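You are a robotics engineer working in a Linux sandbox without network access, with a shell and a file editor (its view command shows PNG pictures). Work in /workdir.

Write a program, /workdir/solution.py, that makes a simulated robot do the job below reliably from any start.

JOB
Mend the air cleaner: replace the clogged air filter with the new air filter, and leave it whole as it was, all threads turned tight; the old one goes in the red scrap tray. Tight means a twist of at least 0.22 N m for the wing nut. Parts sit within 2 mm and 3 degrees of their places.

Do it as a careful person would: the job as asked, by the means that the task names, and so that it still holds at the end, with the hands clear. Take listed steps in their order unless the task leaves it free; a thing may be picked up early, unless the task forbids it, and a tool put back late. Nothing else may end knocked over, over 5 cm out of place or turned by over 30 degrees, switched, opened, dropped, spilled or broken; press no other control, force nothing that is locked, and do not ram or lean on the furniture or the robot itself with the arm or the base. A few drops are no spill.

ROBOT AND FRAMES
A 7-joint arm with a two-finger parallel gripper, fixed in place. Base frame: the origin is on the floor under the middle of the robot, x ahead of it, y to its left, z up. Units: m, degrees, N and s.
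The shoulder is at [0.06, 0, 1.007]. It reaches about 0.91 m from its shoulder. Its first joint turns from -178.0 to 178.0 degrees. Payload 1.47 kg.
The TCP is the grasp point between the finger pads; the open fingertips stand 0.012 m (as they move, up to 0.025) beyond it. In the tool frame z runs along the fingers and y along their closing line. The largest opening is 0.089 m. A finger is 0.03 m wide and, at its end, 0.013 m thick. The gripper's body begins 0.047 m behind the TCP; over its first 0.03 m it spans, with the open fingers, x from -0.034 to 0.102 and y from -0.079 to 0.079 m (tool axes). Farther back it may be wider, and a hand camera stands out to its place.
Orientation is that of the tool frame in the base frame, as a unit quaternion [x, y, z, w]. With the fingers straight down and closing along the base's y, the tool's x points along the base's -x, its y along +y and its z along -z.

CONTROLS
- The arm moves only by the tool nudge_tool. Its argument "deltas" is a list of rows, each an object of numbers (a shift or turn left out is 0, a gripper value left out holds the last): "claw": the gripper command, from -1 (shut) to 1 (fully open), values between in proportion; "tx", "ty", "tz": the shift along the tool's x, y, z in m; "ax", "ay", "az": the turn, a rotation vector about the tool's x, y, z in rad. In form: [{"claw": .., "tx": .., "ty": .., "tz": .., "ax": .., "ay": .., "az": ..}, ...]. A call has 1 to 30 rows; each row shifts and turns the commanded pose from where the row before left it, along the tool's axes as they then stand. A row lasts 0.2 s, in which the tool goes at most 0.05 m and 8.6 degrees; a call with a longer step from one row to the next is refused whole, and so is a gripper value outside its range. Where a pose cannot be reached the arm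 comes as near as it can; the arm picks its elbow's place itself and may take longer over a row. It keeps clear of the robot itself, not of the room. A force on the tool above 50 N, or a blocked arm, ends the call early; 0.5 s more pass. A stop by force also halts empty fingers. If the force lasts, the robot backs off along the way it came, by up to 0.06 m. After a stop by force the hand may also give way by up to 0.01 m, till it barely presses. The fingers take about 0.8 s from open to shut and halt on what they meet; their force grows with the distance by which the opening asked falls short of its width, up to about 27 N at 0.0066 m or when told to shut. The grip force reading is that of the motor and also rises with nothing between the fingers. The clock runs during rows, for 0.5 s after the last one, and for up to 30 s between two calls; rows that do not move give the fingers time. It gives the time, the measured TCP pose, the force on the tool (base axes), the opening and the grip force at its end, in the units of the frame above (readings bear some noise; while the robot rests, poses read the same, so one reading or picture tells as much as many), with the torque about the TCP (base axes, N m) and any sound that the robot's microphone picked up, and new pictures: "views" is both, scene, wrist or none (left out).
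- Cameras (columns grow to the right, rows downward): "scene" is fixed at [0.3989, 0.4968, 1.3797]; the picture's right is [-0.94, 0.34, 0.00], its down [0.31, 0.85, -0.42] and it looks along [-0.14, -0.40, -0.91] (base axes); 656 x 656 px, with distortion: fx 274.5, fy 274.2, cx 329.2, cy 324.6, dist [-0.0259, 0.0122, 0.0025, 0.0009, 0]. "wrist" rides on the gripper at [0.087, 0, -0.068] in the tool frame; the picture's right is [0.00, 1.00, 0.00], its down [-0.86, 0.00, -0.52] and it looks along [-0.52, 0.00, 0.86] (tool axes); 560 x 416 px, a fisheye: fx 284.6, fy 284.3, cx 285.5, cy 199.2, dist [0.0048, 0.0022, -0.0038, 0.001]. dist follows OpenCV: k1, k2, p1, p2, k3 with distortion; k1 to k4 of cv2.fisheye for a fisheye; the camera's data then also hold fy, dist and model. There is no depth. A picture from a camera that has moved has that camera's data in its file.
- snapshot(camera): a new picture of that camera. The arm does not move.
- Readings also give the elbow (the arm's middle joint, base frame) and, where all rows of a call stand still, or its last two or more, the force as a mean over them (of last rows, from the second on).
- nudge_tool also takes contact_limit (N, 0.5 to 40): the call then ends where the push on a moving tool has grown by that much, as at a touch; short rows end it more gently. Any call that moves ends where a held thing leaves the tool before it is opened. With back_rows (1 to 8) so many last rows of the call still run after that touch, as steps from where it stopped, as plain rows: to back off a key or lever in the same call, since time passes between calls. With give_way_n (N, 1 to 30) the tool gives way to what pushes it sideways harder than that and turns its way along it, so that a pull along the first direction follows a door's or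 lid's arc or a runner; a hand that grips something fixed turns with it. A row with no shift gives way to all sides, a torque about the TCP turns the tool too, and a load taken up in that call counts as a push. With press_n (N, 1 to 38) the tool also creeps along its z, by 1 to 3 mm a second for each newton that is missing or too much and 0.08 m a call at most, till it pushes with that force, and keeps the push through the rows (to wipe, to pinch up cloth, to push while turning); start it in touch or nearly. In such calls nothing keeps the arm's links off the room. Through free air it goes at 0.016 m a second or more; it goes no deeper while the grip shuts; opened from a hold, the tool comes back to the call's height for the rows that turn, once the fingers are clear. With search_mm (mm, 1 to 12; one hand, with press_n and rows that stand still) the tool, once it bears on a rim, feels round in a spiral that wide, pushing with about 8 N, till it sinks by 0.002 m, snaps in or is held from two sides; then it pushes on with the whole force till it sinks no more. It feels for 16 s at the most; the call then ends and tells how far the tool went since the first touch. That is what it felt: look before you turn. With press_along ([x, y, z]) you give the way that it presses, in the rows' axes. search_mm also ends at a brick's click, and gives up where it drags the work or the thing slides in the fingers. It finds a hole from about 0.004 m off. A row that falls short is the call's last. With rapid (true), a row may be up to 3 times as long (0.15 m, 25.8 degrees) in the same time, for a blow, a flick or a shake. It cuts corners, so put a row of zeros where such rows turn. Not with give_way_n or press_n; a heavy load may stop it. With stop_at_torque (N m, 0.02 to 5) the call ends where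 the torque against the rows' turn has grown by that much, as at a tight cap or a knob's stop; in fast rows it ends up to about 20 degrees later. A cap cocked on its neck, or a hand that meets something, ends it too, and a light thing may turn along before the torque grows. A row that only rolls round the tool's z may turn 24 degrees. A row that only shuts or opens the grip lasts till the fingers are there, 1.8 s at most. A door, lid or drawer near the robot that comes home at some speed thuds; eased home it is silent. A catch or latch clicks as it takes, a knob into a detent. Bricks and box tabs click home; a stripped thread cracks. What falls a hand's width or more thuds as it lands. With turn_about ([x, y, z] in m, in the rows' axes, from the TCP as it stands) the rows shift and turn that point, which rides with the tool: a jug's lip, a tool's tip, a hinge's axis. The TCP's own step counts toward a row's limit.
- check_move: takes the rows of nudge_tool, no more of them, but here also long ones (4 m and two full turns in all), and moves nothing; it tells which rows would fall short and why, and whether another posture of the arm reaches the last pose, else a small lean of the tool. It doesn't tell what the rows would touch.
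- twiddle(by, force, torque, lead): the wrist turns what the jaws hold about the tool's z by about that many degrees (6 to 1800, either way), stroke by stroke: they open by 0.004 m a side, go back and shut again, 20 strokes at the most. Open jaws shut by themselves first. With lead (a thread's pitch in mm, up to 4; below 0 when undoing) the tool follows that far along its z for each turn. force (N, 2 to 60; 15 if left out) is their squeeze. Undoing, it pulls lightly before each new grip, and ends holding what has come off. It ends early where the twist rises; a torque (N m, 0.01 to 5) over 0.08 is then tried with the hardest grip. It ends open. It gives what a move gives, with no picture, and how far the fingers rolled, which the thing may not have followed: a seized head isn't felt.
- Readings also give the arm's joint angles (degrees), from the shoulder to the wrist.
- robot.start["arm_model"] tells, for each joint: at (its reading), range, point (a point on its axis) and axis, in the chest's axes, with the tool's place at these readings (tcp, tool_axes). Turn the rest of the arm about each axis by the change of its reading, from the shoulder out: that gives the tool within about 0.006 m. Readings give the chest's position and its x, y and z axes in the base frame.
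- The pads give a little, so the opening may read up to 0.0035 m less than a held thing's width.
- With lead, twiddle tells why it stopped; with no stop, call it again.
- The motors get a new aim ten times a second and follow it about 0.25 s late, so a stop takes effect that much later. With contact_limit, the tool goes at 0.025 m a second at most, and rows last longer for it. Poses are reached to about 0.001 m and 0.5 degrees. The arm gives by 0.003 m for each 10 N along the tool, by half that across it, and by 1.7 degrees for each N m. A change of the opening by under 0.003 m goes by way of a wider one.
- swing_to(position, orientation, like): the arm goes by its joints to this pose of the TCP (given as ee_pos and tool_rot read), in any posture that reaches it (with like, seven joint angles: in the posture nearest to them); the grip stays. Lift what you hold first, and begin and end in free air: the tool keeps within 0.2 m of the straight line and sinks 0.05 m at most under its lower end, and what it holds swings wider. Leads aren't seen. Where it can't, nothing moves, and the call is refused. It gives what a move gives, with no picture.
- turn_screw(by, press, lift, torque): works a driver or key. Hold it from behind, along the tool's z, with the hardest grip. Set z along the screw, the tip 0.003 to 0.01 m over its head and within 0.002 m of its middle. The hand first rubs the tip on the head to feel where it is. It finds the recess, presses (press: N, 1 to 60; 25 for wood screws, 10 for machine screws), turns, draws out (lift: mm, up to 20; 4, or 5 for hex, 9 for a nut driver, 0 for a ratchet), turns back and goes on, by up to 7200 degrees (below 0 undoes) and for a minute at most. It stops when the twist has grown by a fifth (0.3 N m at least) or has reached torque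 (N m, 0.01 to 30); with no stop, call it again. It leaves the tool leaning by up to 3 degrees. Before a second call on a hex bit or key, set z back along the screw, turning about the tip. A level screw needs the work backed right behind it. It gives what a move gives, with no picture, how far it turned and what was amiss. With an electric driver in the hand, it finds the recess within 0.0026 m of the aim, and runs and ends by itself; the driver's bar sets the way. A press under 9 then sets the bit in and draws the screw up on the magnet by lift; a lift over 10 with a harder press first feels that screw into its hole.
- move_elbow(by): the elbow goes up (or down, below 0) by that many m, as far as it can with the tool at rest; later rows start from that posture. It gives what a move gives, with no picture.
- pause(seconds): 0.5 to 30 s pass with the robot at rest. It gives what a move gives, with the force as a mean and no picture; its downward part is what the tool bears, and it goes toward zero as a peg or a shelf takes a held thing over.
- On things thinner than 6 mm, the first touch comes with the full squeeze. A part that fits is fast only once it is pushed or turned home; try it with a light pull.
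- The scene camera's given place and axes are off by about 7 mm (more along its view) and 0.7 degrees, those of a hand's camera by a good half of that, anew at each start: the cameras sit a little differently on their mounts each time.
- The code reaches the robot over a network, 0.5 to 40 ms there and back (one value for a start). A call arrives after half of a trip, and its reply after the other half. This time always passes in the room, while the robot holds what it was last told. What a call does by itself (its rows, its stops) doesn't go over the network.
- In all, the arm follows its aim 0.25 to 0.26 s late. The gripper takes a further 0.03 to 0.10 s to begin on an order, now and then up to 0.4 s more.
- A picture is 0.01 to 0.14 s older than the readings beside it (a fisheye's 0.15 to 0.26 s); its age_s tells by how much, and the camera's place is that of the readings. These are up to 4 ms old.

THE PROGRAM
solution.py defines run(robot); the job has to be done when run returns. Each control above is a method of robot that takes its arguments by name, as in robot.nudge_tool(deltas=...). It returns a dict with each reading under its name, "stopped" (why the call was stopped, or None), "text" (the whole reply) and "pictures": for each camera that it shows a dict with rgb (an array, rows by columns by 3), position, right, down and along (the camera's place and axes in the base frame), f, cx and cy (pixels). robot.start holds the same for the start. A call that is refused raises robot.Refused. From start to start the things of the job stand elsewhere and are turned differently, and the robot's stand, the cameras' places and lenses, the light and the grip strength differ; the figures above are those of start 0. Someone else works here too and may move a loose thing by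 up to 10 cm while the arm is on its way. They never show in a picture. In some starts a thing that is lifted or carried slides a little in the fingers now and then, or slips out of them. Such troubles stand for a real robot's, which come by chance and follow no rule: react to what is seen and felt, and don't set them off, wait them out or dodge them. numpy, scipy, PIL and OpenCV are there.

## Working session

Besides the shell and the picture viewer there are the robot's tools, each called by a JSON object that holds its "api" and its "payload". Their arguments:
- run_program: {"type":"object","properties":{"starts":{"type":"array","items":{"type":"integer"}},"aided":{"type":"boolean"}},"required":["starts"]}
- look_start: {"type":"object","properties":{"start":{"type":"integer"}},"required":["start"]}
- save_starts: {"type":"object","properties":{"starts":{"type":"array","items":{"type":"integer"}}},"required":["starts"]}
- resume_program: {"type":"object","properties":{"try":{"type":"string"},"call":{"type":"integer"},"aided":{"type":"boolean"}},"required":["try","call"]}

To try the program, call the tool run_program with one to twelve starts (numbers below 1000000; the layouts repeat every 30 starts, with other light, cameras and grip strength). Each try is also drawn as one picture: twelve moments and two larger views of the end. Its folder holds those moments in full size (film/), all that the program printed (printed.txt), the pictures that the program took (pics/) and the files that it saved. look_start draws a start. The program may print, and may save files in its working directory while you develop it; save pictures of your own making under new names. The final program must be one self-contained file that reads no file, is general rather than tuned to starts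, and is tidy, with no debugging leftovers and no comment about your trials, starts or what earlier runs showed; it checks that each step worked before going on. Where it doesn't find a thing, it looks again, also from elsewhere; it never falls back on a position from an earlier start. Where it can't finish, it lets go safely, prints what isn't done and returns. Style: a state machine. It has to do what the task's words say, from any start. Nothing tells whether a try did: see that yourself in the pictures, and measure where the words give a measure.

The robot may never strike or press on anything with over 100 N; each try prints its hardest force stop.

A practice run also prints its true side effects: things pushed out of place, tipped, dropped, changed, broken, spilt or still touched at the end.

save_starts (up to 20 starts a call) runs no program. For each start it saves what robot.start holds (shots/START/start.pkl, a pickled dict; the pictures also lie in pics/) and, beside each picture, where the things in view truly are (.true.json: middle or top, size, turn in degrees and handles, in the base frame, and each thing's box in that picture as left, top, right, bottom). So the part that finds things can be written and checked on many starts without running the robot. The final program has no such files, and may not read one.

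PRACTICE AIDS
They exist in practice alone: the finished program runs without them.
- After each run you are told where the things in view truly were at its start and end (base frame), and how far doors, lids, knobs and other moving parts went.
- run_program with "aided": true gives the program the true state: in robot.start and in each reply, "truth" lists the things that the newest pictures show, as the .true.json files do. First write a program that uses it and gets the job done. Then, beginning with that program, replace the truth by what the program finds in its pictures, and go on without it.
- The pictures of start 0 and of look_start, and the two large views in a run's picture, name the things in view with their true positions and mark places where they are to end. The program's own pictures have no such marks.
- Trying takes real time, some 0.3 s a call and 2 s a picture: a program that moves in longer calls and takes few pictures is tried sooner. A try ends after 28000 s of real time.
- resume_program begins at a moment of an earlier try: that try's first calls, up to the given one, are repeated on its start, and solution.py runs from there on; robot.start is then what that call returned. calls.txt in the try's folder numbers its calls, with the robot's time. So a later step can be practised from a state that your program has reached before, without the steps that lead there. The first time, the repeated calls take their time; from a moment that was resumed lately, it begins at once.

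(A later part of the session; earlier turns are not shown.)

View /tmp/m.png

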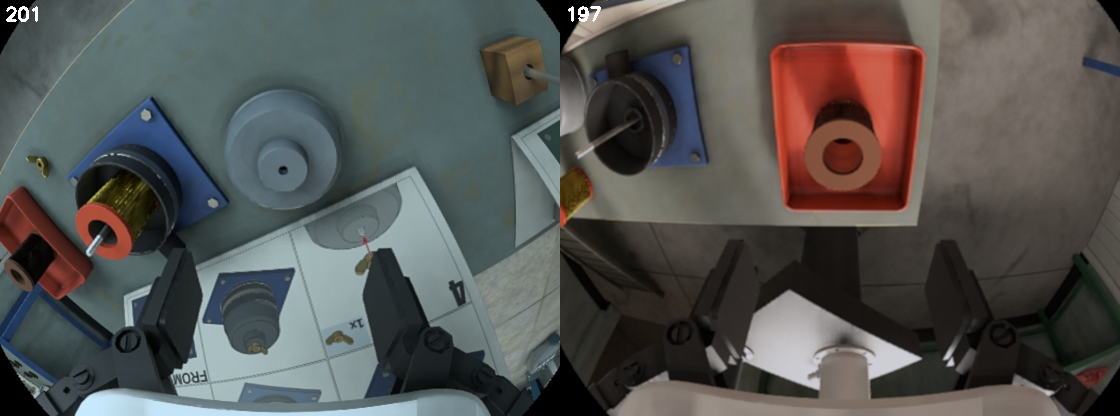

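```bash
cd /workdir && ls && wc -l src/*.py && cat dev/mk.sh && cat src/00_head.py src/10_geom.py
```

```text
dev
lay.py
pics
runs
shots
solution.py
src
src_v1
src_v2
start0
   22 src/00_head.py
  193 src/10_geom.py
  123 src/15_fit.py
   92 src/17_parts.py
  114 src/20_find.py
   78 src/25_fallen.py
  111 src/30_bench.py
  195 src/50_arm.py
  418 src/60_hands.py
  344 src/70_job.py
 1690 total
#!/bin/bash
cd /workdir; cat src/*.py dev/wrap.py > solution.py; python3 -m pyflakes solution.py 2>/dev/null | grep -v "redefinition" | head; python3 -c "import ast;ast.parse(open('solution.py').read())"
"""Replace the air cleaner's clogged filter with the new one and close the cleaner again."""

from collections import Counter
from dataclasses import dataclass
from functools import cached_property
from itertools import combinations, product

import cv2
import numpy as np
from scipy import ndimage
from scipy.spatial.transform import Rotation

BENCH_Z = 0.74
TRAY_X, TRAY_Y, TRAY_H, TRAY_FLOOR = 0.0625, 0.08, 0.032, 0.744
PLATE_X, PLATE_Y, PLATE_H = 0.0755, 0.0645, 0.007
FILTER_R, FILTER_BORE, FILTER_H, CAP_H = 0.0292, 0.015, 0.07, 0.005
COVER_R, KNOB_R, ROOF_H, COVER_H = 0.052, 0.019, 0.040, 0.055
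HUB_R, HUB_H, WING_R, NUT_H = 0.0072, 0.0098, 0.0188, 0.018
STUD_TOP, PITCH = 0.848, 0.001
TIGHT = 0.38
FULL_GAP = 0.089
CARRY_Z = 0.94
# ---------------------------------------------------------------- geometry

UP = np.array([0.0, 0.0, 1.0])


def wrap(deg, period=360.0):
    return (deg + period / 2) % period - period / 2


def heading(deg):
    return np.array([np.cos(np.radians(deg)), np.sin(np.radians(deg)), 0.0])


def azimuth(v):
    return float(np.degrees(np.arctan2(v[1], v[0])))


def turn(axis, deg):
    return Rotation.from_rotvec(np.asarray(axis, float) * np.radians(deg)).as_matrix()


def at(xy, z):
    return np.array([xy[0], xy[1], z], float)


def unit(v):
    return v / np.linalg.norm(v, axis=-1, keepdims=True)


def flat(a, b):
    return float(np.hypot(a[0] - b[0], a[1] - b[1]))


def down(az, lean=0.0):
    """Fingers down, the hand's camera toward azimuth az; lean tips the fingers toward that side."""
    x = heading(az)
    return np.column_stack([x, np.cross(-UP, x), -UP]) @ turn([0, 1, 0], lean)


def tips(gap):
    """How far the fingertips stand beyond the TCP."""
    return float(np.interp(gap, [0.0, 0.04, 0.06, FULL_GAP], [0.0245, 0.024, 0.021, 0.012]))


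def ring(radius, z, n=48):
    """Points and tangents of a circle about the z axis."""
    t = np.linspace(0, 2 * np.pi, n, endpoint=False)
    return (np.column_stack([radius * np.cos(t), radius * np.sin(t), np.full(n, z)]),
            np.column_stack([-np.sin(t), np.cos(t), np.zeros(n)]))


class View:
    """A picture and its camera; mount is a correction (shift, rotation vector) in the camera's axes."""

    def __init__(self, picture, mount=None, fingers=()):
        self.picture = picture
        self.rgb = np.asarray(picture["rgb"], np.float32)
        self.focal = np.array([picture["f"], picture.get("fy", picture["f"])], float)
        self.middle = np.array([picture["cx"], picture["cy"]], float)
        self.dist = np.asarray(picture.get("dist", np.zeros(5)), float)
        self.fisheye = picture.get("model") == "fisheye"
        self.given = Rotation.from_matrix(np.column_stack([picture[k] for k in ("right", "down", "along")])).as_matrix()
        self.fingers = list(fingers)
        self.marks = None
        self.remount(np.zeros(6) if mount is None else mount)

    def remount(self, mount):
        self.origin = np.asarray(self.picture["position"], float) + self.given @ mount[:3]
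        self.axes = self.given @ Rotation.from_rotvec(mount[3:]).as_matrix()

    def project(self, points):
        q = (np.asarray(points, float) - self.origin) @ self.axes
        k = self.dist
        if self.fisheye:
            r = np.hypot(q[..., 0], q[..., 1]) + 1e-12
            t = np.minimum(np.arctan2(r, q[..., 2]), 1.6)
            s = t * t
            xy = q[..., :2] * (t * (1 + s * (k[0] + s * (k[1] + s * (k[2] + s * k[3])))) / r)[..., None]
        else:
            a, b = np.moveaxis(np.clip(q[..., :2] / np.maximum(q[..., 2:], 1e-6), -3, 3), -1, 0)
            s = a * a + b * b
            g = 1 + s * (k[0] + s * (k[1] + s * k[4]))
            xy = np.stack([a * g + 2 * k[2] * a * b + k[3] * (s + 2 * a * a),
                           b * g + k[2] * (s + 2 * b * b) + 2 * k[3] * a * b], -1)
        return xy * self.focal + self.middle

    def shows(self, points, hiders=(), margin=2):
        """Which of the points lie in the picture, clear of the hand and of the hiders."""
        uv = self.project(points)
        seen = ((uv > margin) & (uv < np.array(self.rgb.shape[1::-1]) - 1 - margin)).all(-1)
        for solid in self.fingers + list(hiders):
            seen[seen] = ~covered(self, points[seen], solid)
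        return seen

    def beside(self, solids):
        """An image that is zero where the solids show, and one elsewhere."""
        image = np.ones(self.rgb.shape[:2], np.uint8)
        for solid in solids:
            uv = self.project((solid[:, None] + solid).reshape(-1, 3) / 2)
            cv2.fillConvexPoly(image, cv2.convexHull(np.round(uv).astype(np.int32)), 0)
        return cv2.erode(image, np.ones((5, 5), np.uint8))

    def sample(self, image, points):
        return pick(image, self.project(points))

    @cached_property
    def tint(self):
        """Red and blue against green, as logarithms, which shade leaves unchanged."""
        log = np.log(cv2.GaussianBlur(self.rgb, (0, 0), 0.8) + 8.0)
        return np.dstack([log[..., 0] - log[..., 1], log[..., 2] - log[..., 1]])

    @cached_property
    def red(self):
        return ramp(self.tint[..., 0] - 0.5 * np.abs(self.tint[..., 1]), 0.3, 0.5)

    @cached_property
    def blue(self):
        return ramp(self.tint[..., 1] - 0.5 * self.tint[..., 0], 0.2, 0.45)

    @cached_property
    def brass(self):
        """Yellow metal, with the small patches of glare on it."""
        yellow = ramp(-self.tint[..., 1], 0.27, 0.5) * ramp(-self.tint[..., 0], -0.55, -0.4)
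        glare = ramp(self.rgb[..., 1], 190, 225)
        glare -= cv2.dilate(without_lines(glare, 15), disc(9))
        return np.maximum(yellow, glare * cv2.dilate(yellow, disc(25)))

    def blend(self, weights):
        """A mix of the channels over the brightness around."""
        around = cv2.GaussianBlur(self.rgb.mean(2), (0, 0), 6.0) + 10.0
        return cv2.GaussianBlur(self.rgb @ np.float32(weights), (0, 0), 0.6) / around

    @cached_property
    def blueness(self):
        return self.blend([-0.6, -0.4, 1.0])

    @cached_property
    def warmth(self):
        return self.blend([0.7, 0.3, -1.0])

    @cached_property
    def redness(self):
        return self.blend([1.0, -0.8, -0.2])

    @cached_property
    def shades(self):
        """Brightness and blueness together, for edges between dull colours."""
        return np.dstack([self.blend([0.33, 0.33, 0.33]), 3 * self.blueness])

    @cached_property
    def dark(self):
        return ramp(-self.shades[..., 0], -0.75, -0.45)


def ramp(values, low, high):
    return np.clip((values - low) / (high - low), 0, 1).astype(np.float32)


def disc(width):
    return cv2.getStructuringElement(cv2.MORPH_ELLIPSE, (width, width))


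def without_lines(image, width):
    return cv2.morphologyEx(image, cv2.MORPH_OPEN, disc(width))


def pick(image, uv):
    """Bilinear samples of an image at an array of pixel places; zero outside of it."""
    uv = np.asarray(uv, np.float32)
    count = uv.size // 2
    padded = np.zeros((-(-count // 1024) * 1024, 2), np.float32)
    padded[:count] = uv.reshape(-1, 2)
    out = cv2.remap(image, padded.reshape(-1, 1024, 2), None, cv2.INTER_LINEAR)
    return out.reshape(-1, *image.shape[2:])[:count].reshape(uv.shape[:-1] + image.shape[2:])


class Grid:
    """A level grid of cells about a middle, with its columns along azimuth yaw."""

    def __init__(self, middle, half, cell, yaw=0.0):
        self.middle, self.cell, self.rot = at(middle, 0), cell, turn(UP, yaw)
        self.half = int(round(half / cell))
        steps = np.arange(-self.half, self.half + 1) * cell
        self.x, self.y = np.meshgrid(steps, steps)

    def points(self, z):
        return np.dstack([self.x, self.y, np.full_like(self.x, z)]) @ self.rot.T + self.middle

    def place(self, column, row, z):
        return self.rot @ [(column - self.half) * self.cell, (row - self.half) * self.cell, z] + self.middle

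    def index(self, points):
        return ((np.asarray(points) - self.middle) @ self.rot)[..., :2] / self.cell + self.half
```

```bash
cd /workdir && cat src/15_fit.py src/17_parts.py src/20_find.py
```

```text
# ---------------------------------------------------------------- outlines

def box(x, y, z):
    return np.array([(a, b, c) for a in x for b in y for c in z], float)


def turned(*profile):
    """The corners of a round solid from its (radius, height) pairs."""
    return np.vstack([ring(radius, z)[0] for radius, z in profile])


def hull(view, solid):
    """The corners of a convex solid that make its outline, and their places in a pinhole picture."""
    q = (solid - view.origin) @ view.axes
    xy = q[:, :2] / np.maximum(q[:, 2:], 1e-3)
    order = cv2.convexHull((xy * 1000).astype(np.float32), returnPoints=False)[:, 0]
    return solid[order], xy[order]


def covered(view, points, solid):
    q = (points - view.origin) @ view.axes
    xy = q[:, :2] / np.maximum(q[:, 2:], 1e-3)
    corners = hull(view, solid)[1]
    inward = (np.vstack([corners[1:], corners[:1]]) - corners)[:, ::-1] * [-1, 1]
    return (xy @ inward.T > (corners * inward).sum(1)).all(1)


def outline(view, solids, hiders=(), spacing=2.0):
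    """Points and tangents of the outline of a group of convex solids, where no hider covers it."""
    points, tangents = [], []
    for solid in solids:
        corners = hull(view, solid)[0]
        corners = np.vstack([corners, corners[:1]])
        run = np.r_[0, np.cumsum(np.linalg.norm(np.diff(view.project(corners), axis=0), axis=1) + 1e-9)]
        stops = np.linspace(0, run[-1], int(np.clip(run[-1] / spacing, 8, 160)), endpoint=False) + 0.01
        side = np.searchsorted(run, stops) - 1
        along = corners[side + 1] - corners[side]
        here = corners[side] + along * ((stops - run[side]) / np.diff(run)[side])[:, None]
        keep = np.ones(len(here), bool)
        for other in solids:
            keep &= other is solid or ~covered(view, here, other)
        points.append(here[keep])
        tangents.append(unit(along[keep]))
    points, tangents = np.vstack(points), np.vstack(tangents)
    keep = view.shows(points, hiders, 8)
    return points[keep], tangents[keep]


def across(view, points, tangents):
    """The pixels of outline points and the outward normals there."""
    uv = view.project(points)
    along = view.project(points + 1e-4 * tangents) - uv
    return uv, along[:, ::-1] * [1, -1] / (np.linalg.norm(along, axis=1, keepdims=True) + 1e-12)


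def edge_marks(view, image, points, tangents, reach):
    """The steepest fall of the image across each outline point: pixel, outward normal, steepness.

    In an image of several channels any change counts as a fall.
    """
    uv, normal = across(view, points, tangents)
    along = normal[:, ::-1] * [-1, 1]
    steps = np.arange(-reach - 1.0, reach + 1.25, 0.5)
    line = uv[:, None] + normal[:, None] * steps[:, None]
    profile = sum(pick(image, line + side * along[:, None]) for side in (-1, 0, 1)) / 3
    fall = profile[:, :-2] - profile[:, 2:]
    fall = np.linalg.norm(fall, axis=2) if fall.ndim == 3 else fall
    best = np.argmax((fall * (1 - 0.4 * (steps[1:-1] / (reach + 0.5)) ** 2))[:, 1:-1], 1) + 1
    before, peak, after = (fall[np.arange(len(best)), best + k] for k in (-1, 0, 1))
    shift = np.clip(0.5 * (before - after) / np.minimum(before - 2 * peak + after, -1e-6), -1, 1)
    return uv + normal * (steps[best + 1] + 0.5 * shift)[:, None], normal, np.maximum(peak, 0)


def fit(place, sights, guess, spread, reaches):
    """Fits the outlines of parts to their pictures; gives the values and the share of the outlines that agrees.

    sights are (view, part) pairs, a part being a tuple of traces; place(values, view, part) gives the part's turn and shift.
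    """
    guess, spread = np.asarray(guess, float), np.asarray(spread, float)
    scaled = np.zeros(len(guess))

    def misses(scaled, marks):
        poses = [place(guess + scaled * spread, view, part) for view, part, *_ in marks]
        return np.concatenate([((view.project(local @ rot.T + shift) - uv) * normal).sum(1)
                               for (rot, shift), (view, _, local, uv, normal, *_) in zip(poses, marks)])

    for reach in reaches:
        marks = []
        for view, part in sights:
            rot, shift = place(guess + scaled * spread, view, part)
            for trace in part:
                points, tangents = trace.seen(view, rot, shift)
                if len(points):
                    edges = edge_marks(view, getattr(view, trace.image), points, tangents, max(reach, int(2 * trace.slack)))
                    marks.append((view, part, (points - shift) @ rot, *edges, np.full(len(points), trace.slack)))
        if not marks:
            return guess, 0.0
        steepness, slack = np.hstack([mark[-2:] for mark in marks])
        miss, weight = misses(scaled, marks), np.minimum(steepness / 0.12, 1)
        slopes = np.column_stack([(misses(scaled + nudge, marks) - miss) / 1e-3 for nudge in 1e-3 * np.eye(len(guess))])
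        step = np.zeros(len(guess))
        for _ in range(20):
            trusted = slopes.T * weight ** 2 / (1 + ((miss + slopes @ step) / max(reach / 4, 0.5)) ** 2)
            step = -np.linalg.solve(trusted @ slopes + np.eye(len(guess)), trusted @ miss + scaled)
        scaled += step
    agrees = (np.abs(misses(scaled, marks)) < slack) & (weight > 0.35)
    return guess + scaled * spread, float(agrees.sum() / max(len(agrees), 30 * sum(len(part) for _, part in sights)))


@dataclass(eq=False)
class Trace:
    """The common outline of some convex solids, as it shows in one of a view's images."""

    image: str
    solids: list
    hiders: tuple = ()
    slack: float = 1.0          # by how many pixels the edge may be off

    def seen(self, view, rot, shift):
        solids, hiders = ([solid @ rot.T + shift for solid in group] for group in (self.solids, self.hiders))
        return outline(view, solids, hiders)


WING = np.array([(x, y, z) for y in (-0.00175, 0.00175)
                 for x, z in ((0.006, 0.0015), (0.0183, 0.011), (WING_R, 0.0168), (0.0136, NUT_H), (0.006, 0.0092))])
NUT_SOLIDS = [turned((HUB_R - 0.0002, 0), (HUB_R, HUB_H)), WING, WING * [-1, -1, 1]]
DOME = turned((COVER_R, 0), (COVER_R, 0.006), (0.048, 0.033), (0.0425, ROOF_H))
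KNOB = turned((KNOB_R + 0.001, ROOF_H), (KNOB_R - 0.001, COVER_H))
PIPE = box((-0.016, 0.016), (0.04, 0.085), (0.005, 0.04))
HOUSING = [turned((0.055, 0.005), (0.055, 0.06), (0.046, 0.088)), turned((0.022, 0.088), (0.022, 0.121)), PIPE]
TRAY = ([box((-TRAY_X, TRAY_X), (-TRAY_Y, TRAY_Y), (0, TRAY_FLOOR - BENCH_Z))]
        + [box((x, 0.98 * x), (-TRAY_Y, TRAY_Y), (0, TRAY_H)) for x in (-TRAY_X, TRAY_X)]
        + [box((-TRAY_X, TRAY_X), (y, 0.98 * y), (0, TRAY_H)) for y in (-TRAY_Y, TRAY_Y)])
SLAB = box((-PLATE_X, PLATE_X), (-PLATE_Y, PLATE_Y), (0, PLATE_H))
BASE = [SLAB, turned((0.054, 0), (0.054, 0.047)), PIPE, turned((0.003, 0), (0.003, STUD_TOP - BENCH_Z))]
BARREL = turned((FILTER_R, 0), (FILTER_R, FILTER_H))

PLATE = (Trace("blueness", [SLAB], HOUSING),)
NUT = (Trace("warmth", NUT_SOLIDS),)
COVER = (Trace("shades", [DOME, KNOB], slack=1.7),
         Trace("shades", [turned((0.0425, ROOF_H))], [KNOB], slack=1.7),
         Trace("shades", [turned((KNOB_R - 0.001, COVER_H))], slack=1.7),
         Trace("shades", [turned((0.0035, COVER_H))], slack=1.7))
FILTER = (Trace("redness", [turned((FILTER_R, FILTER_H - CAP_H), (FILTER_R, FILTER_H))]),
          Trace("redness", [turned((FILTER_R, 0), (FILTER_R, CAP_H))], [turned((FILTER_R, CAP_H), (FILTER_R, FILTER_H))]))


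@dataclass(eq=False)
class Grip:
    """A way to hold a part. Leans are those of the hand against the part's axis."""

    width: float
    opening: float
    floor: float                # from the part's foot up to the fingertips
    leans: tuple = (0, 90)
    across: int = None          # the part's axis that the fingers close along, where it is not round
    misfit: float = 8.0         # how far the closing line may be off
    beside: float = 0.0         # from the fingers' middle to the part's axis
    corner: float = 0.009       # from the pad's middle to where a leaning pad takes the part

    def meeting(self, lean):
        """The height on the part's axis, and the point in the tool's axes, that come together."""
        sine, cosine = np.sin(np.radians(lean)), np.cos(np.radians(lean))
        aside, deeper = self.corner * np.clip(3.3 * sine, -1, 1), 0.006 * sine ** 2
        return (self.floor + (0.015 - abs(aside)) * abs(sine) + deeper * cosine,
                np.array([-aside, self.beside, tips(self.width) - deeper]))

    def offset(self, az, lean):
        """From the foot of a standing part to the TCP."""
        height, pad = self.meeting(lean)
        return height * UP - down(az, lean) @ pad


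@dataclass(eq=False)
class Kind:
    """A loose thing."""

    name: str
    solids: list
    traces: tuple = ()
    least: float = 0.0          # the share of its outline that must agree with a picture
    seat: float = 0.0           # the height of its foot on the cleaner
    rocks: float = 0.0          # the tilt from which it may be let go
    grips: tuple = ()           # the first is the usual one

    @property
    def grip(self):
        return self.grips[0]

    @property
    def shape(self):
        return NUT_SOLIDS if self is WING_NUT else self.solids

    @cached_property
    def radius(self):
        return self.solids[0][:, 0].max()

    @cached_property
    def middle(self):
        return UP * np.vstack(self.solids)[:, 2].max() / 2


BY_WINGS = Grip(0.0035, 0.016, HUB_H + 0.0007, (0, 50), across=1, misfit=20)
BY_WING_TIPS = Grip(0.0035, 0.052, 0.007, (0, 180), across=0, misfit=90)
BY_KNOB = Grip(0.037, 0.060, ROOF_H + 0.0015)
BY_RIM = tuple(Grip(0.003, 0.022, 0.005, (120, 180), beside=side * 0.0505, corner=-0.009) for side in (-1, 1))
BY_BARREL = Grip(0.0567, 0.074, 0.042, (0, 120))

WING_NUT = Kind("wing nut", [turned((WING_R, 0), (WING_R, NUT_H))], NUT, 0.65, 0.842, 25, (BY_WINGS, BY_WING_TIPS))
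LID = Kind("cover", [DOME, KNOB], COVER, 0.56, 0.787, 35, (BY_KNOB, *BY_RIM))
NEW_FILTER = Kind("new filter", [BARREL], FILTER, 0.55, 0.754, 22, (BY_BARREL,))
OLD_FILTER = Kind("clogged filter", [BARREL], FILTER, 0.45, 0.754, 180, (BY_BARREL,))
SCRAP_TRAY = Kind("scrap tray", TRAY)


# ---------------------------------------------------------------- finding things

def peaks(view, votes, z, middle, half, cell, shape, yaws=(0.0,), count=3, apart=0.03):
    """The best places of a flat shape at height z, as (score, place, yaw).

    votes is an image from 0 to 1; shape(x, y) gives masks, each with the weight of its mean vote.
    """
    grid, stencil = Grid(middle, half, cell), Grid((0, 0), 0.125, cell)
    points = grid.points(z)
    seen = view.shows(points).astype(np.float32)
    level = np.dstack([view.sample(votes, points) * seen, seen])

    def mean_vote(mask):
        total, share = cv2.split(cv2.filter2D(level, -1, mask / mask.sum(), borderType=cv2.BORDER_CONSTANT))
        return total / np.maximum(share, 0.5)

    scores = []
    for yaw in yaws:
        local = stencil.points(0.0) @ turn(UP, yaw)
        scores.append(sum(weight * mean_vote(mask) for weight, mask in shape(local[..., 0], local[..., 1])))
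    best, which = np.max(scores, 0), np.argmax(scores, 0)
    found = []
    for _ in range(count):
        row, column = np.unravel_index(np.argmax(best), best.shape)
        found.append((float(best[row, column]), grid.place(column, row, BENCH_Z), float(yaws[which[row, column]])))
        best[np.hypot(grid.x - grid.x[row, column], grid.y - grid.y[row, column]) < apart] = -1
    return found


def tray_shape(x, y):
    out = np.maximum(abs(x) - TRAY_X, abs(y) - TRAY_Y)
    return (1.0, out < 0), (-0.6, (out > 0.003) & (out < 0.02))


def plate_shape(x, y):
    out = np.maximum(abs(x) - PLATE_X, abs(y) - PLATE_Y)
    return (1.0, (out < 0) & (out > -0.015)), (-1.0, (out > 0) & (out < 0.015)), (-0.3, np.hypot(x, y) < 0.03)


def ring_shape(x, y):
    r = np.hypot(x, y)
    return (1.0, (r > FILTER_BORE) & (r < FILTER_R)), (-0.5, r < FILTER_BORE - 0.003), (-0.5, abs(r - FILTER_R - 0.005) < 0.004)


def hole_shape(x, y):
    r = np.hypot(x, y)
    return (1.0, r < 0.003), (-4.0, (r > 0.006) & (r < 0.015))


def nut_shape(x, y):
    r = np.hypot(x, y)
    wings = (r < WING_R) & (abs(y) < 0.003)
    return (0.8, r < HUB_R), (0.3, wings), (-1.0, (r > HUB_R + 0.005) & (r < WING_R) & (abs(y) > 0.006)), (-2.0, abs(r - WING_R - 0.009) < 0.004)


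def find_trays(view, middle, half, count=1):
    return peaks(view, view.red, BENCH_Z + TRAY_H - 0.004, middle, half, 0.005, tray_shape, np.arange(0, 180, 6.0), count, 0.15)


def standing(z):
    return lambda values, view, part: (turn(UP, values[2]), at(values, z))


def best_standing(view, part, guesses, z, least):
    """Of the guesses (x, y, yaw), refined, the one whose outline agrees best, if by at least that share."""
    fits = [fit(standing(z), [(view, part)], guess, [0.01, 0.01, 15], (8, 4, 2)) for guess in guesses]
    pose, agrees = max(fits, key=lambda f: f[1], default=(None, 0.0))
    return pose if agrees >= least else None


def find_cleaner(view, tray):
    """The cleaner's place and yaw, with its plate's long side toward the tray."""
    guesses = []
    for _, place, yaw in peaks(view, view.blue, BENCH_Z + PLATE_H, tray, 0.4, 0.003, plate_shape, np.arange(0, 180, 4.0)):
        toward = azimuth(tray - place)
        if 0.12 < flat(place, tray) < 0.34:
            guesses += [[place[0], place[1], toward + wrap(yaw + side - toward, 180)] for side in (0, 90)]
    return best_standing(view, PLATE, guesses, BENCH_Z, 0.5)


def find_part(kind, view, bench, around, half):
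    """The place and yaw of a thing that stands on the bench near a point, or None."""
    if kind is SCRAP_TRAY:
        score, place, yaw = find_trays(view, around, half)[0]
        corners = box((-TRAY_X, TRAY_X), (-TRAY_Y, TRAY_Y), [TRAY_H]) @ turn(UP, yaw).T + place
        return np.array([place[0], place[1], yaw]) if score > 0.65 and view.shows(corners).sum() >= 2 else None
    if kind is WING_NUT:
        spots = peaks(view, view.brass, BENCH_Z + HUB_H, around, half, 0.002, nut_shape, np.arange(0, 180, 15.0), 4)
    elif kind is LID:
        spots = peaks(view, view.dark, BENCH_Z + COVER_H, around, half, 0.0015, hole_shape, count=5)
    else:
        spots = peaks(view, view.red, BENCH_Z + FILTER_H, around, half, 0.002, ring_shape)
    guesses = [[place[0], place[1], yaw] for score, place, yaw in spots if score > 0.25 and bench.holds(place)]
    return best_standing(view, kind.traces, guesses, BENCH_Z, kind.least)


def find_standing(kind, views, bench, around):
    """The place and yaw of a part that stands on the bench, if two of the views agree on it."""
    poses = [find_part(kind, view, bench, around, 0.2) for view in views]
    return next((a for a, b in combinations([pose for pose in poses if pose is not None], 2) if flat(a, b) < 0.004), None)


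def find_on_axis(kind, view, axis):
    """The height and the yaw at which a part shows on the cleaner's axis, or None."""
    def place(values, *_):
        return turn(UP, values[1]), at(axis + values[2] * view.axes[:, 0], values[0])

    starts = product([0.003], range(0, 180, 30)) if kind is WING_NUT else product((0, 0.008, 0.018), [0])
    traces = kind.traces[:1] if kind.traces is FILTER else kind.traces
    fits = [fit(place, [(view, traces)], [kind.seat + up, yaw, 0], [0.004, 15, 0.0005], (8, 4, 2)) for up, yaw in starts]
    values, agrees = max(fits, key=lambda f: f[1])
    return values[:2] if agrees > 0.5 and abs(values[2]) < 0.002 else None
```

```bash
cd /workdir && cat src/25_fallen.py src/30_bench.py src/50_arm.py
```

```text
def blobs(views, bench, around, radius, count=3):
    """The places in space where the views agree best on a marked patch of about that radius."""
    grid = Grid(around, 0.35, 0.005)
    ground = grid.points(BENCH_Z)
    ground = ground[bench.holds(ground) & (pick(np.float32(bench.strangers()), bench.grid.index(ground)) < 0.5)]
    points = (ground + np.arange(0.005, 0.15, 0.005)[:, None, None] * UP).reshape(-1, 3)
    score = np.zeros(len(points))
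    for view in views:
        size = view.focal[0] * radius / 0.3
        patch = cv2.GaussianBlur(view.marks, (0, 0), 0.6 * size) - cv2.GaussianBlur(view.marks, (0, 0), 1.5 * size)
        score += np.sqrt(np.maximum(view.sample(patch, points), 0))
    score /= 1 + (np.linalg.norm((points - around)[:, :2], axis=1) / 0.3) ** 2
    found = []
    for _ in range(count):
        found.append(points[np.argmax(score)])
        score[np.linalg.norm(points - found[-1], axis=1) < radius + 0.02] = 0
    return found


def attitudes(kind):
    """Turns that cover the ways in which a part can lie."""
    tilts = (0, 45, 90) if kind.traces is FILTER else (0, 45, 90, 135, 180)
    spins = (0, 45, 90, 135) if kind is WING_NUT else (0,)
    return [turn(heading(az), tilt) @ turn(UP, spin)
            for tilt in tilts for az in (range(0, 360, 45) if tilt % 180 else (0,)) for spin in spins]


def likeness(kind, views, rot, middle):
    """How well the marks fill the part's outline in that pose and end at it. One of several views may be blocked."""
    total = shown = 0.0
    for view in views:
        points, tangents = Trace("marks", kind.shape).seen(view, rot, middle - rot @ kind.middle)
        if len(points) > 8:
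            uv, normal = across(view, points, tangents)
            depth = np.array([1.0, 2.0, 4.0])[:, None, None] * normal
            total += (pick(view.marks, uv - depth) - pick(view.marks, uv + depth)).sum() / (3 * max(len(points), 30))
            shown += min(len(points) / 30, 1)
    return total / max(shown, 0.75 * len(views))


def find_fallen(kind, views, bench, around):
    """The turn and the foot of a part that lies anyhow near a point, or None."""
    for view in views:
        bench.mark(kind, view)
    sights = [(view, (Trace("marks", kind.shape),)) for view in views]

    def lowered(rot, middle):
        return rot, at(middle, BENCH_Z - (body @ rot[2]).min())

    def refined(rot, middle, reaches, on_bench=False):
        def pose(values):
            free = Rotation.from_rotvec(values[3:]).as_matrix() @ rot, values[:3]
            return lowered(*free) if on_bench else free

        def place(values, *_):
            turned_to, middle = pose(values)
            return turned_to, middle - turned_to @ kind.middle

        return pose(fit(place, sights, [*middle, 0, 0, 0], [0.01] * 3 + [0.4] * 3, reaches)[0])

    def merit(rot, middle):
        corners = body @ rot.T + middle
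        return likeness(kind, views, rot, middle) - 8 * abs(min(max(room(corners).min(), 0), corners[:, 2].min() - BENCH_Z))

    def ranked(poses, count):
        return sorted(poses, key=lambda pose: -merit(*pose))[:count]

    room, body = bench.room(bench.footprints(bench.solids(kind))), np.vstack(kind.shape) - kind.middle
    radius, reach = (0.01, 5) if kind is WING_NUT else (kind.radius, 12)
    poses = []
    for middle in blobs(views, bench, around, radius):
        poses += ranked([(rot, middle) for rot in attitudes(kind)], 10)
        poses += ranked([lowered(rot, middle) for rot in attitudes(kind)], 4)
    poses = ranked([refined(*pose, (reach, reach, reach / 2)) for pose in poses], 5)
    rot, middle = ranked([refined(*pose, (reach / 2, 3, 2), on_bench) for pose in poses for on_bench in (False, True)], 1)[0]
    return rot, middle - rot @ kind.middle, merit(rot, middle)


# ---------------------------------------------------------------- the bench

class Bench:
    """A chart of the bench around the cleaner: where it is bare, and what stands in the hand's way."""

    CELL = 0.005
    BOARD_SLOPE, BOARD_H, STRANGER_H = 2.0, 0.27, 0.135

    def __init__(self, axis, yaw):
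        self.grid = Grid(axis, 0.48, self.CELL, yaw)
        self.points = self.grid.points(BENCH_Z)
        self.like, self.unlike = np.zeros((2, *self.grid.x.shape))
        self.things = {}

    def put(self, name, solids, pose):
        self.things[name] = [solid @ turn(UP, pose[2]).T + at(pose, BENCH_Z) for solid in solids]

    def solids(self, but=None):
        return [solid for name, solids in self.things.items() if name != but for solid in solids]

    def tint(self, view):
        """The picture's tint and its brightness as a third channel, counted from those of the bench."""
        x, y = self.grid.x, self.grid.y
        known = self.bare() if self.like.any() else (np.hypot(x, y) < 0.14) & (y < 0.06)
        points = self.points[known]
        points = points[view.shows(points, self.solids())]
        tint = np.dstack([view.tint, np.log(view.rgb[..., 1] + 8.0)])
        usual = np.median(view.sample(tint, points) if len(points) else tint.reshape(-1, 3), 0)
        return cv2.GaussianBlur(tint, (0, 0), 1.5) - usual

    def mark(self, kind, view):
        """Gives the view an image of the patches that have the colour of a part."""
        red, blue, light = np.moveaxis(self.tint(view), -1, 0)
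        if kind is WING_NUT:
            view.marks = view.brass * view.beside(self.things.get(NEW_FILTER, []))
        elif kind is NEW_FILTER:
            view.marks = np.maximum(view.brass, view.red * view.beside(self.things[SCRAP_TRAY])) * ramp(light, -1.0, -0.6)
        elif kind is OLD_FILTER:
            brown = ramp(red, 0.08, 0.16) * ramp(-red, -0.8, -0.65) * ramp(blue, -0.45, -0.3) * ramp(0.6 * red - light, 0.22, 0.45)
            view.marks = without_lines(brown, 5)
        else:
            grey = ramp(blue, 0.025, 0.06) * ramp(-blue, -0.3, -0.2) * ramp(-red, -0.14, -0.08) * ramp(light, -1.0, -0.7)
            view.marks = without_lines(grey, 9)

    def chart(self, views):
        tints = [self.tint(view) for view in views]
        self.like, self.unlike = np.zeros((2, *self.grid.x.shape))
        for view, tint in zip(views, tints):
            seen = view.shows(self.points, self.solids())
            seen &= np.linalg.norm(view.project(self.points) - view.middle, axis=-1) < 0.95 * view.focal[0]
            red, blue, _ = np.moveaxis(view.sample(tint, self.points), -1, 0)
            like = (abs(red + 0.8 * blue) < 0.04 + 0.1 * np.maximum(red - blue, 0)) & (abs(red - blue - 0.12) < 0.2)
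            self.like += seen & like
            self.unlike += seen & ~like

    def bare(self):
        bare = ndimage.median_filter(self.like > 0.7 * self.unlike, 3)
        labels = ndimage.label(ndimage.binary_opening(bare, iterations=2))[0]
        return ndimage.binary_propagation(labels == np.argmax(np.bincount(labels[labels > 0])), mask=bare)

    def top(self):
        """The cells of the bench's top, bare or not."""
        cells = np.argwhere(self.bare())[:, ::-1].astype(np.int32)
        return cv2.fillConvexPoly(np.zeros(self.like.shape, np.uint8), cv2.convexHull(cells), 1) > 0

    def holds(self, places):
        """Whether places lie over the open bench, the cleaner or the tray."""
        own = self.bare() | (self.footprints(self.solids()) > 0)
        near = ndimage.distance_transform_edt(~own) * self.CELL < 0.045
        return pick((near & self.top()).astype(np.float32), self.grid.index(places)) > 0.5

    def footprints(self, solids):
        heights = np.zeros(self.like.shape)
        for solid in solids:
            corners = cv2.convexHull(np.round(self.grid.index(solid) * 16).astype(np.int32))
            mask = cv2.fillConvexPoly(np.zeros(heights.shape, np.uint8), corners, 1, shift=4)
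            heights = np.maximum(heights, mask * (solid[:, 2].max() - BENCH_Z))
        return heights

    def unknown(self):
        return ndimage.binary_opening((self.unlike > 0) & ~self.bare(), iterations=2)

    def strangers(self):
        """The cells around things on the bench that belong to other work."""
        return ndimage.binary_dilation(self.unknown() & self.top() & (self.grid.x < -0.3), iterations=5)

    def heights(self, but=None):
        """How high things stand in each cell. Unknown ground behind the cleaner counts as a leaning board."""
        behind = ndimage.distance_transform_edt(self.unknown() & (self.grid.y > 0.07)) * self.CELL
        board = np.minimum(behind * self.BOARD_SLOPE, self.BOARD_H)
        return np.maximum.reduce([board, self.strangers() * self.STRANGER_H, self.footprints(self.solids(but))])

    def room(self, heights):
        """A function that gives the distance of points from things of these heights; inside of one it is below zero."""
        free = (np.arange(70) + 0.5) * self.CELL > heights[..., None]
        distance = np.where(free, ndimage.distance_transform_edt(free) - 0.5, 0.5 - ndimage.distance_transform_cdt(~free)) * self.CELL

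        def measure(points):
            cells = np.concatenate([self.grid.index(points)[..., ::-1], (points[..., 2:] - BENCH_Z) / self.CELL - 0.5], -1)
            return ndimage.map_coordinates(distance, np.moveaxis(cells, -1, 0), order=1, mode="nearest")
        return measure

    def free_spots(self, radius, but=None):
        """Places where a disc of that radius stands on bare bench, and the margin around it at each."""
        free = self.bare() & (self.heights(but) == 0)
        margin = (ndimage.distance_transform_edt(free) - 0.5) * self.CELL - radius
        near = (np.hypot(self.grid.x, self.grid.y) < 0.3) & (self.grid.y < 0.08)
        chosen = ((margin > 0.003) & near)[::2, ::2]
        return self.points[::2, ::2][chosen], margin[::2, ::2][chosen]


# ---------------------------------------------------------------- the arm

WRIST_BACK, WRIST_SIDE = 0.247, 0.076
UPPER_ARM, FOREARM, FOREARM_R = 0.298, 0.351, 0.05
EASY_SPAN, FULL_SPAN = 0.620, 0.634
MAX_ROLL = 145.0


class Trouble(Exception):
    """A step did not work as planned."""


class Slip(Trouble):
    """A held part has left the fingers."""


PALM = np.vstack([box(np.linspace(-0.034, 0.102, 7), np.linspace(-0.079, 0.079, 7), [-0.047]), box([0.12], (-0.03, 0.03), [-0.06]),
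                  *(ring(0.06, z, 8)[0] for z in (-0.13, -0.2, -0.26))])


def finger_points(gap):
    """Points on the open fingers, in the tool's axes."""
    return np.vstack([box((-0.015, 0.0, 0.015), (-gap / 2 - out, gap / 2 + out), [z])
                      for out, z in ((0.0, tips(gap)), (0.013, tips(gap)), (0.018, 0.0), (0.04, -0.025))])


class Arm:
    """Moves given as a point, the azimuth of the camera's side of the hand, and a lean toward that side."""

    def __init__(self, robot):
        self.robot = robot
        self.now = robot.start
        self.mount = np.zeros(6)
        self.shoulder = np.array(robot.start["chest position"]) + robot.start["arm_model"]["point"][1]

    @property
    def pos(self):
        return np.array(self.now["ee_pos"], float)

    @property
    def rot(self):
        return Rotation.from_quat(self.now["tool_rot"]).as_matrix()

    @property
    def az(self):
        return azimuth(self.rot[:, 1]) + 90.0

    @property
    def lean(self):
        return float(np.degrees(np.arcsin(self.rot[2, 0])))

    @property
    def gap(self):
        return self.now["finger_gap"]

    def bearing(self, point):
        v = np.asarray(point)[..., :2] - self.shoulder[:2]
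        return np.degrees(np.arctan2(v[..., 1], v[..., 0]))

    def roll_at(self, point, az):
        """About the reading of the last joint in this pose."""
        return wrap(self.bearing(point) - az)

    def wrist(self, point, az, lean):
        """Where the wrist is in this pose."""
        axis = down(az, lean)[:, 2]
        v = self.shoulder - point
        return point - WRIST_BACK * axis + WRIST_SIDE * unit(v - (v @ axis)[..., None] * axis)

    def span(self, point, az, lean):
        return np.linalg.norm(self.wrist(point, az, lean) - self.shoulder, axis=-1)

    def forearm(self, point, az, lean):
        """Points along the forearm in this pose, with the elbow up."""
        wrist = self.wrist(point, az, lean)
        back, span = unit(self.shoulder - wrist), self.span(point, az, lean)[..., None]
        cosine = np.clip((FOREARM ** 2 + span ** 2 - UPPER_ARM ** 2) / (2 * FOREARM * span), -1, 1)
        along = cosine * back + np.sqrt(1 - cosine ** 2) * unit(UP - back[..., 2:] * back)
        return wrist[..., None, :] + np.linspace(0, 0.2, 6)[:, None] * along[..., None, :]

    def least_lean(self, point, az):
        leans = sorted(np.arange(-30.0, 31.0, 2.0), key=abs)
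        return min(leans, key=lambda lean: max(self.span(point, az, lean), FULL_SPAN))

    def within_reach(self, point, az, lean):
        """The point, drawn toward the shoulder as far as the arm needs."""
        for _ in range(100):
            if self.span(point, az, lean) <= FULL_SPAN:
                break
            point = point - 0.003 * heading(self.bearing(point))
        return point

    def call(self, control, **arguments):
        self.now = getattr(self.robot, control)(**arguments)
        return self.now["stopped"]

    def rows(self, rows, **options):
        for first in range(0, len(rows), 30):
            stopped = self.call("nudge_tool", deltas=rows[first:first + 30], **options)
            if stopped and "left the tool" in stopped:
                raise Slip("a part slipped out of the fingers")
            if stopped:
                return stopped
        return None

    def turn_to(self, point, az):
        """The change of azimuth to this pose that keeps the last joint in its range."""
        roll = self.roll_at(self.pos, self.az)
        roll += 360 * round((self.now["joint angles"][6] - roll) / 360)
        if abs(wrap(az - self.az)) < 8:
            return wrap(az - self.az)
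        return wrap(self.bearing(point) - self.bearing(self.pos)) - (self.roll_at(point, az) - roll)

    def line(self, point, az, lean, step):
        start, az0, lean0, change = self.pos, self.az, self.lean, self.turn_to(point, az)
        count = int(max(np.linalg.norm(point - start) / step, np.hypot(change, lean - lean0) / 7.5)) + 1
        rows, here, rot = [], start, self.rot
        for part in np.arange(1, count + 1) / count:
            there, angles = start + (point - start) * part, (az0 + change * part, lean0 + (lean - lean0) * part)
            if part < 1 and np.hypot(change, lean - lean0) > 10:
                there = self.within_reach(there, *angles)
            aim = down(*angles)
            values = np.r_[rot.T @ (there - here), Rotation.from_matrix(rot.T @ aim).as_rotvec()]
            rows.append(dict(zip(("tx", "ty", "tz", "ax", "ay", "az"), map(float, values))))
            here, rot = there, aim
        return rows

    def go(self, point, az=None, lean=None, step=0.03):
        """Goes in a straight line through free air."""
        az, lean = self.az if az is None else az, self.lean if lean is None else lean
        for _ in range(2):
            stopped = self.rows(self.line(point, az, lean, step) + [{}] * 2)
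            if stopped:
                raise Trouble(stopped)
            if np.linalg.norm(self.pos - point) < 0.006 and abs(wrap(self.az - az)) < 3:
                return
        raise Trouble("the arm fell short of its aim")

    def settle(self, point, az, lean, within=0.0006):
        """Goes to a pose nearby and takes up the play of the joints with small shifts."""
        if np.linalg.norm(self.pos - point) > 0.002 or max(abs(wrap(self.az - az)), abs(self.lean - lean)) > 0.7:
            self.go(point, az, lean)
        for _ in range(4):
            if flat(self.pos, point) < within and abs(self.pos[2] - point[2]) < within + 0.0003:
                return
            shift = 0.6 * self.rot.T @ (point - self.pos)
            self.rows([dict(zip(("tx", "ty", "tz"), map(float, shift))), {}, {}])

    def feel(self, point, az, lean, force, step=0.002):
        """Goes slowly toward a point and tells whether it met something on the way."""
        return bool(self.rows(self.line(point, az, lean, step), contact_limit=force))

    def roll(self, deg, step=22.5, **options):
        """Rolls the hand, clockwise from above."""
        count = int(np.ceil(abs(deg) / step))
        return self.rows([{"az": float(np.radians(deg) / count)}] * count + [{}], **options)

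    def swing(self, point, az, lean):
        """Goes by the joints into a posture with the elbow up."""
        like = [self.bearing(point), 10, 0, 85, 0, 85, self.roll_at(point, az)]
        stopped = self.call("swing_to", position=[float(v) for v in point], like=[float(v) for v in like],
                            orientation=[float(v) for v in Rotation.from_matrix(down(az, lean)).as_quat()])
        if stopped:
            raise Trouble(stopped)

    def open(self, gap):
        self.rows([{"claw": 2 * gap / FULL_GAP - 1}, {}])

    def shut(self):
        self.rows([{"claw": -1.0}, {}, {}])

    def weight(self):
        """The mean downward force on the tool at rest."""
        self.call("pause", seconds=0.5)
        return -self.now.get("mean force", self.now["contact_force"])[2]

    def twist(self):
        """The mean torque against a clockwise roll."""
        readings = []
        for _ in range(4):
            self.call("pause", seconds=0.5)
            readings.append(self.now["ft_torque"][2])
        return float(np.mean(readings))

    def look(self):
        """A picture of the hand's camera, taken once the arm is at rest."""
        self.call("nudge_tool", deltas=[{}], views="wrist")
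        half = self.gap / 2
        hand = [box((-0.04, 0.05), (-0.08, 0.08), (-0.06, -0.047))]
        for side in (-1, 1):
            hand.append(box((-0.016, 0.016), (side * (half - 0.001), side * (half + 0.016)), (-0.03, tips(self.gap) + 0.001)))
            hand.append(box((-0.02, 0.02), (side * (half + 0.004), side * (half + 0.04)), (-0.047, -0.018)))
        return View(self.now["pictures"]["wrist"], self.mount, [solid @ self.rot.T + self.pos for solid in hand])
```

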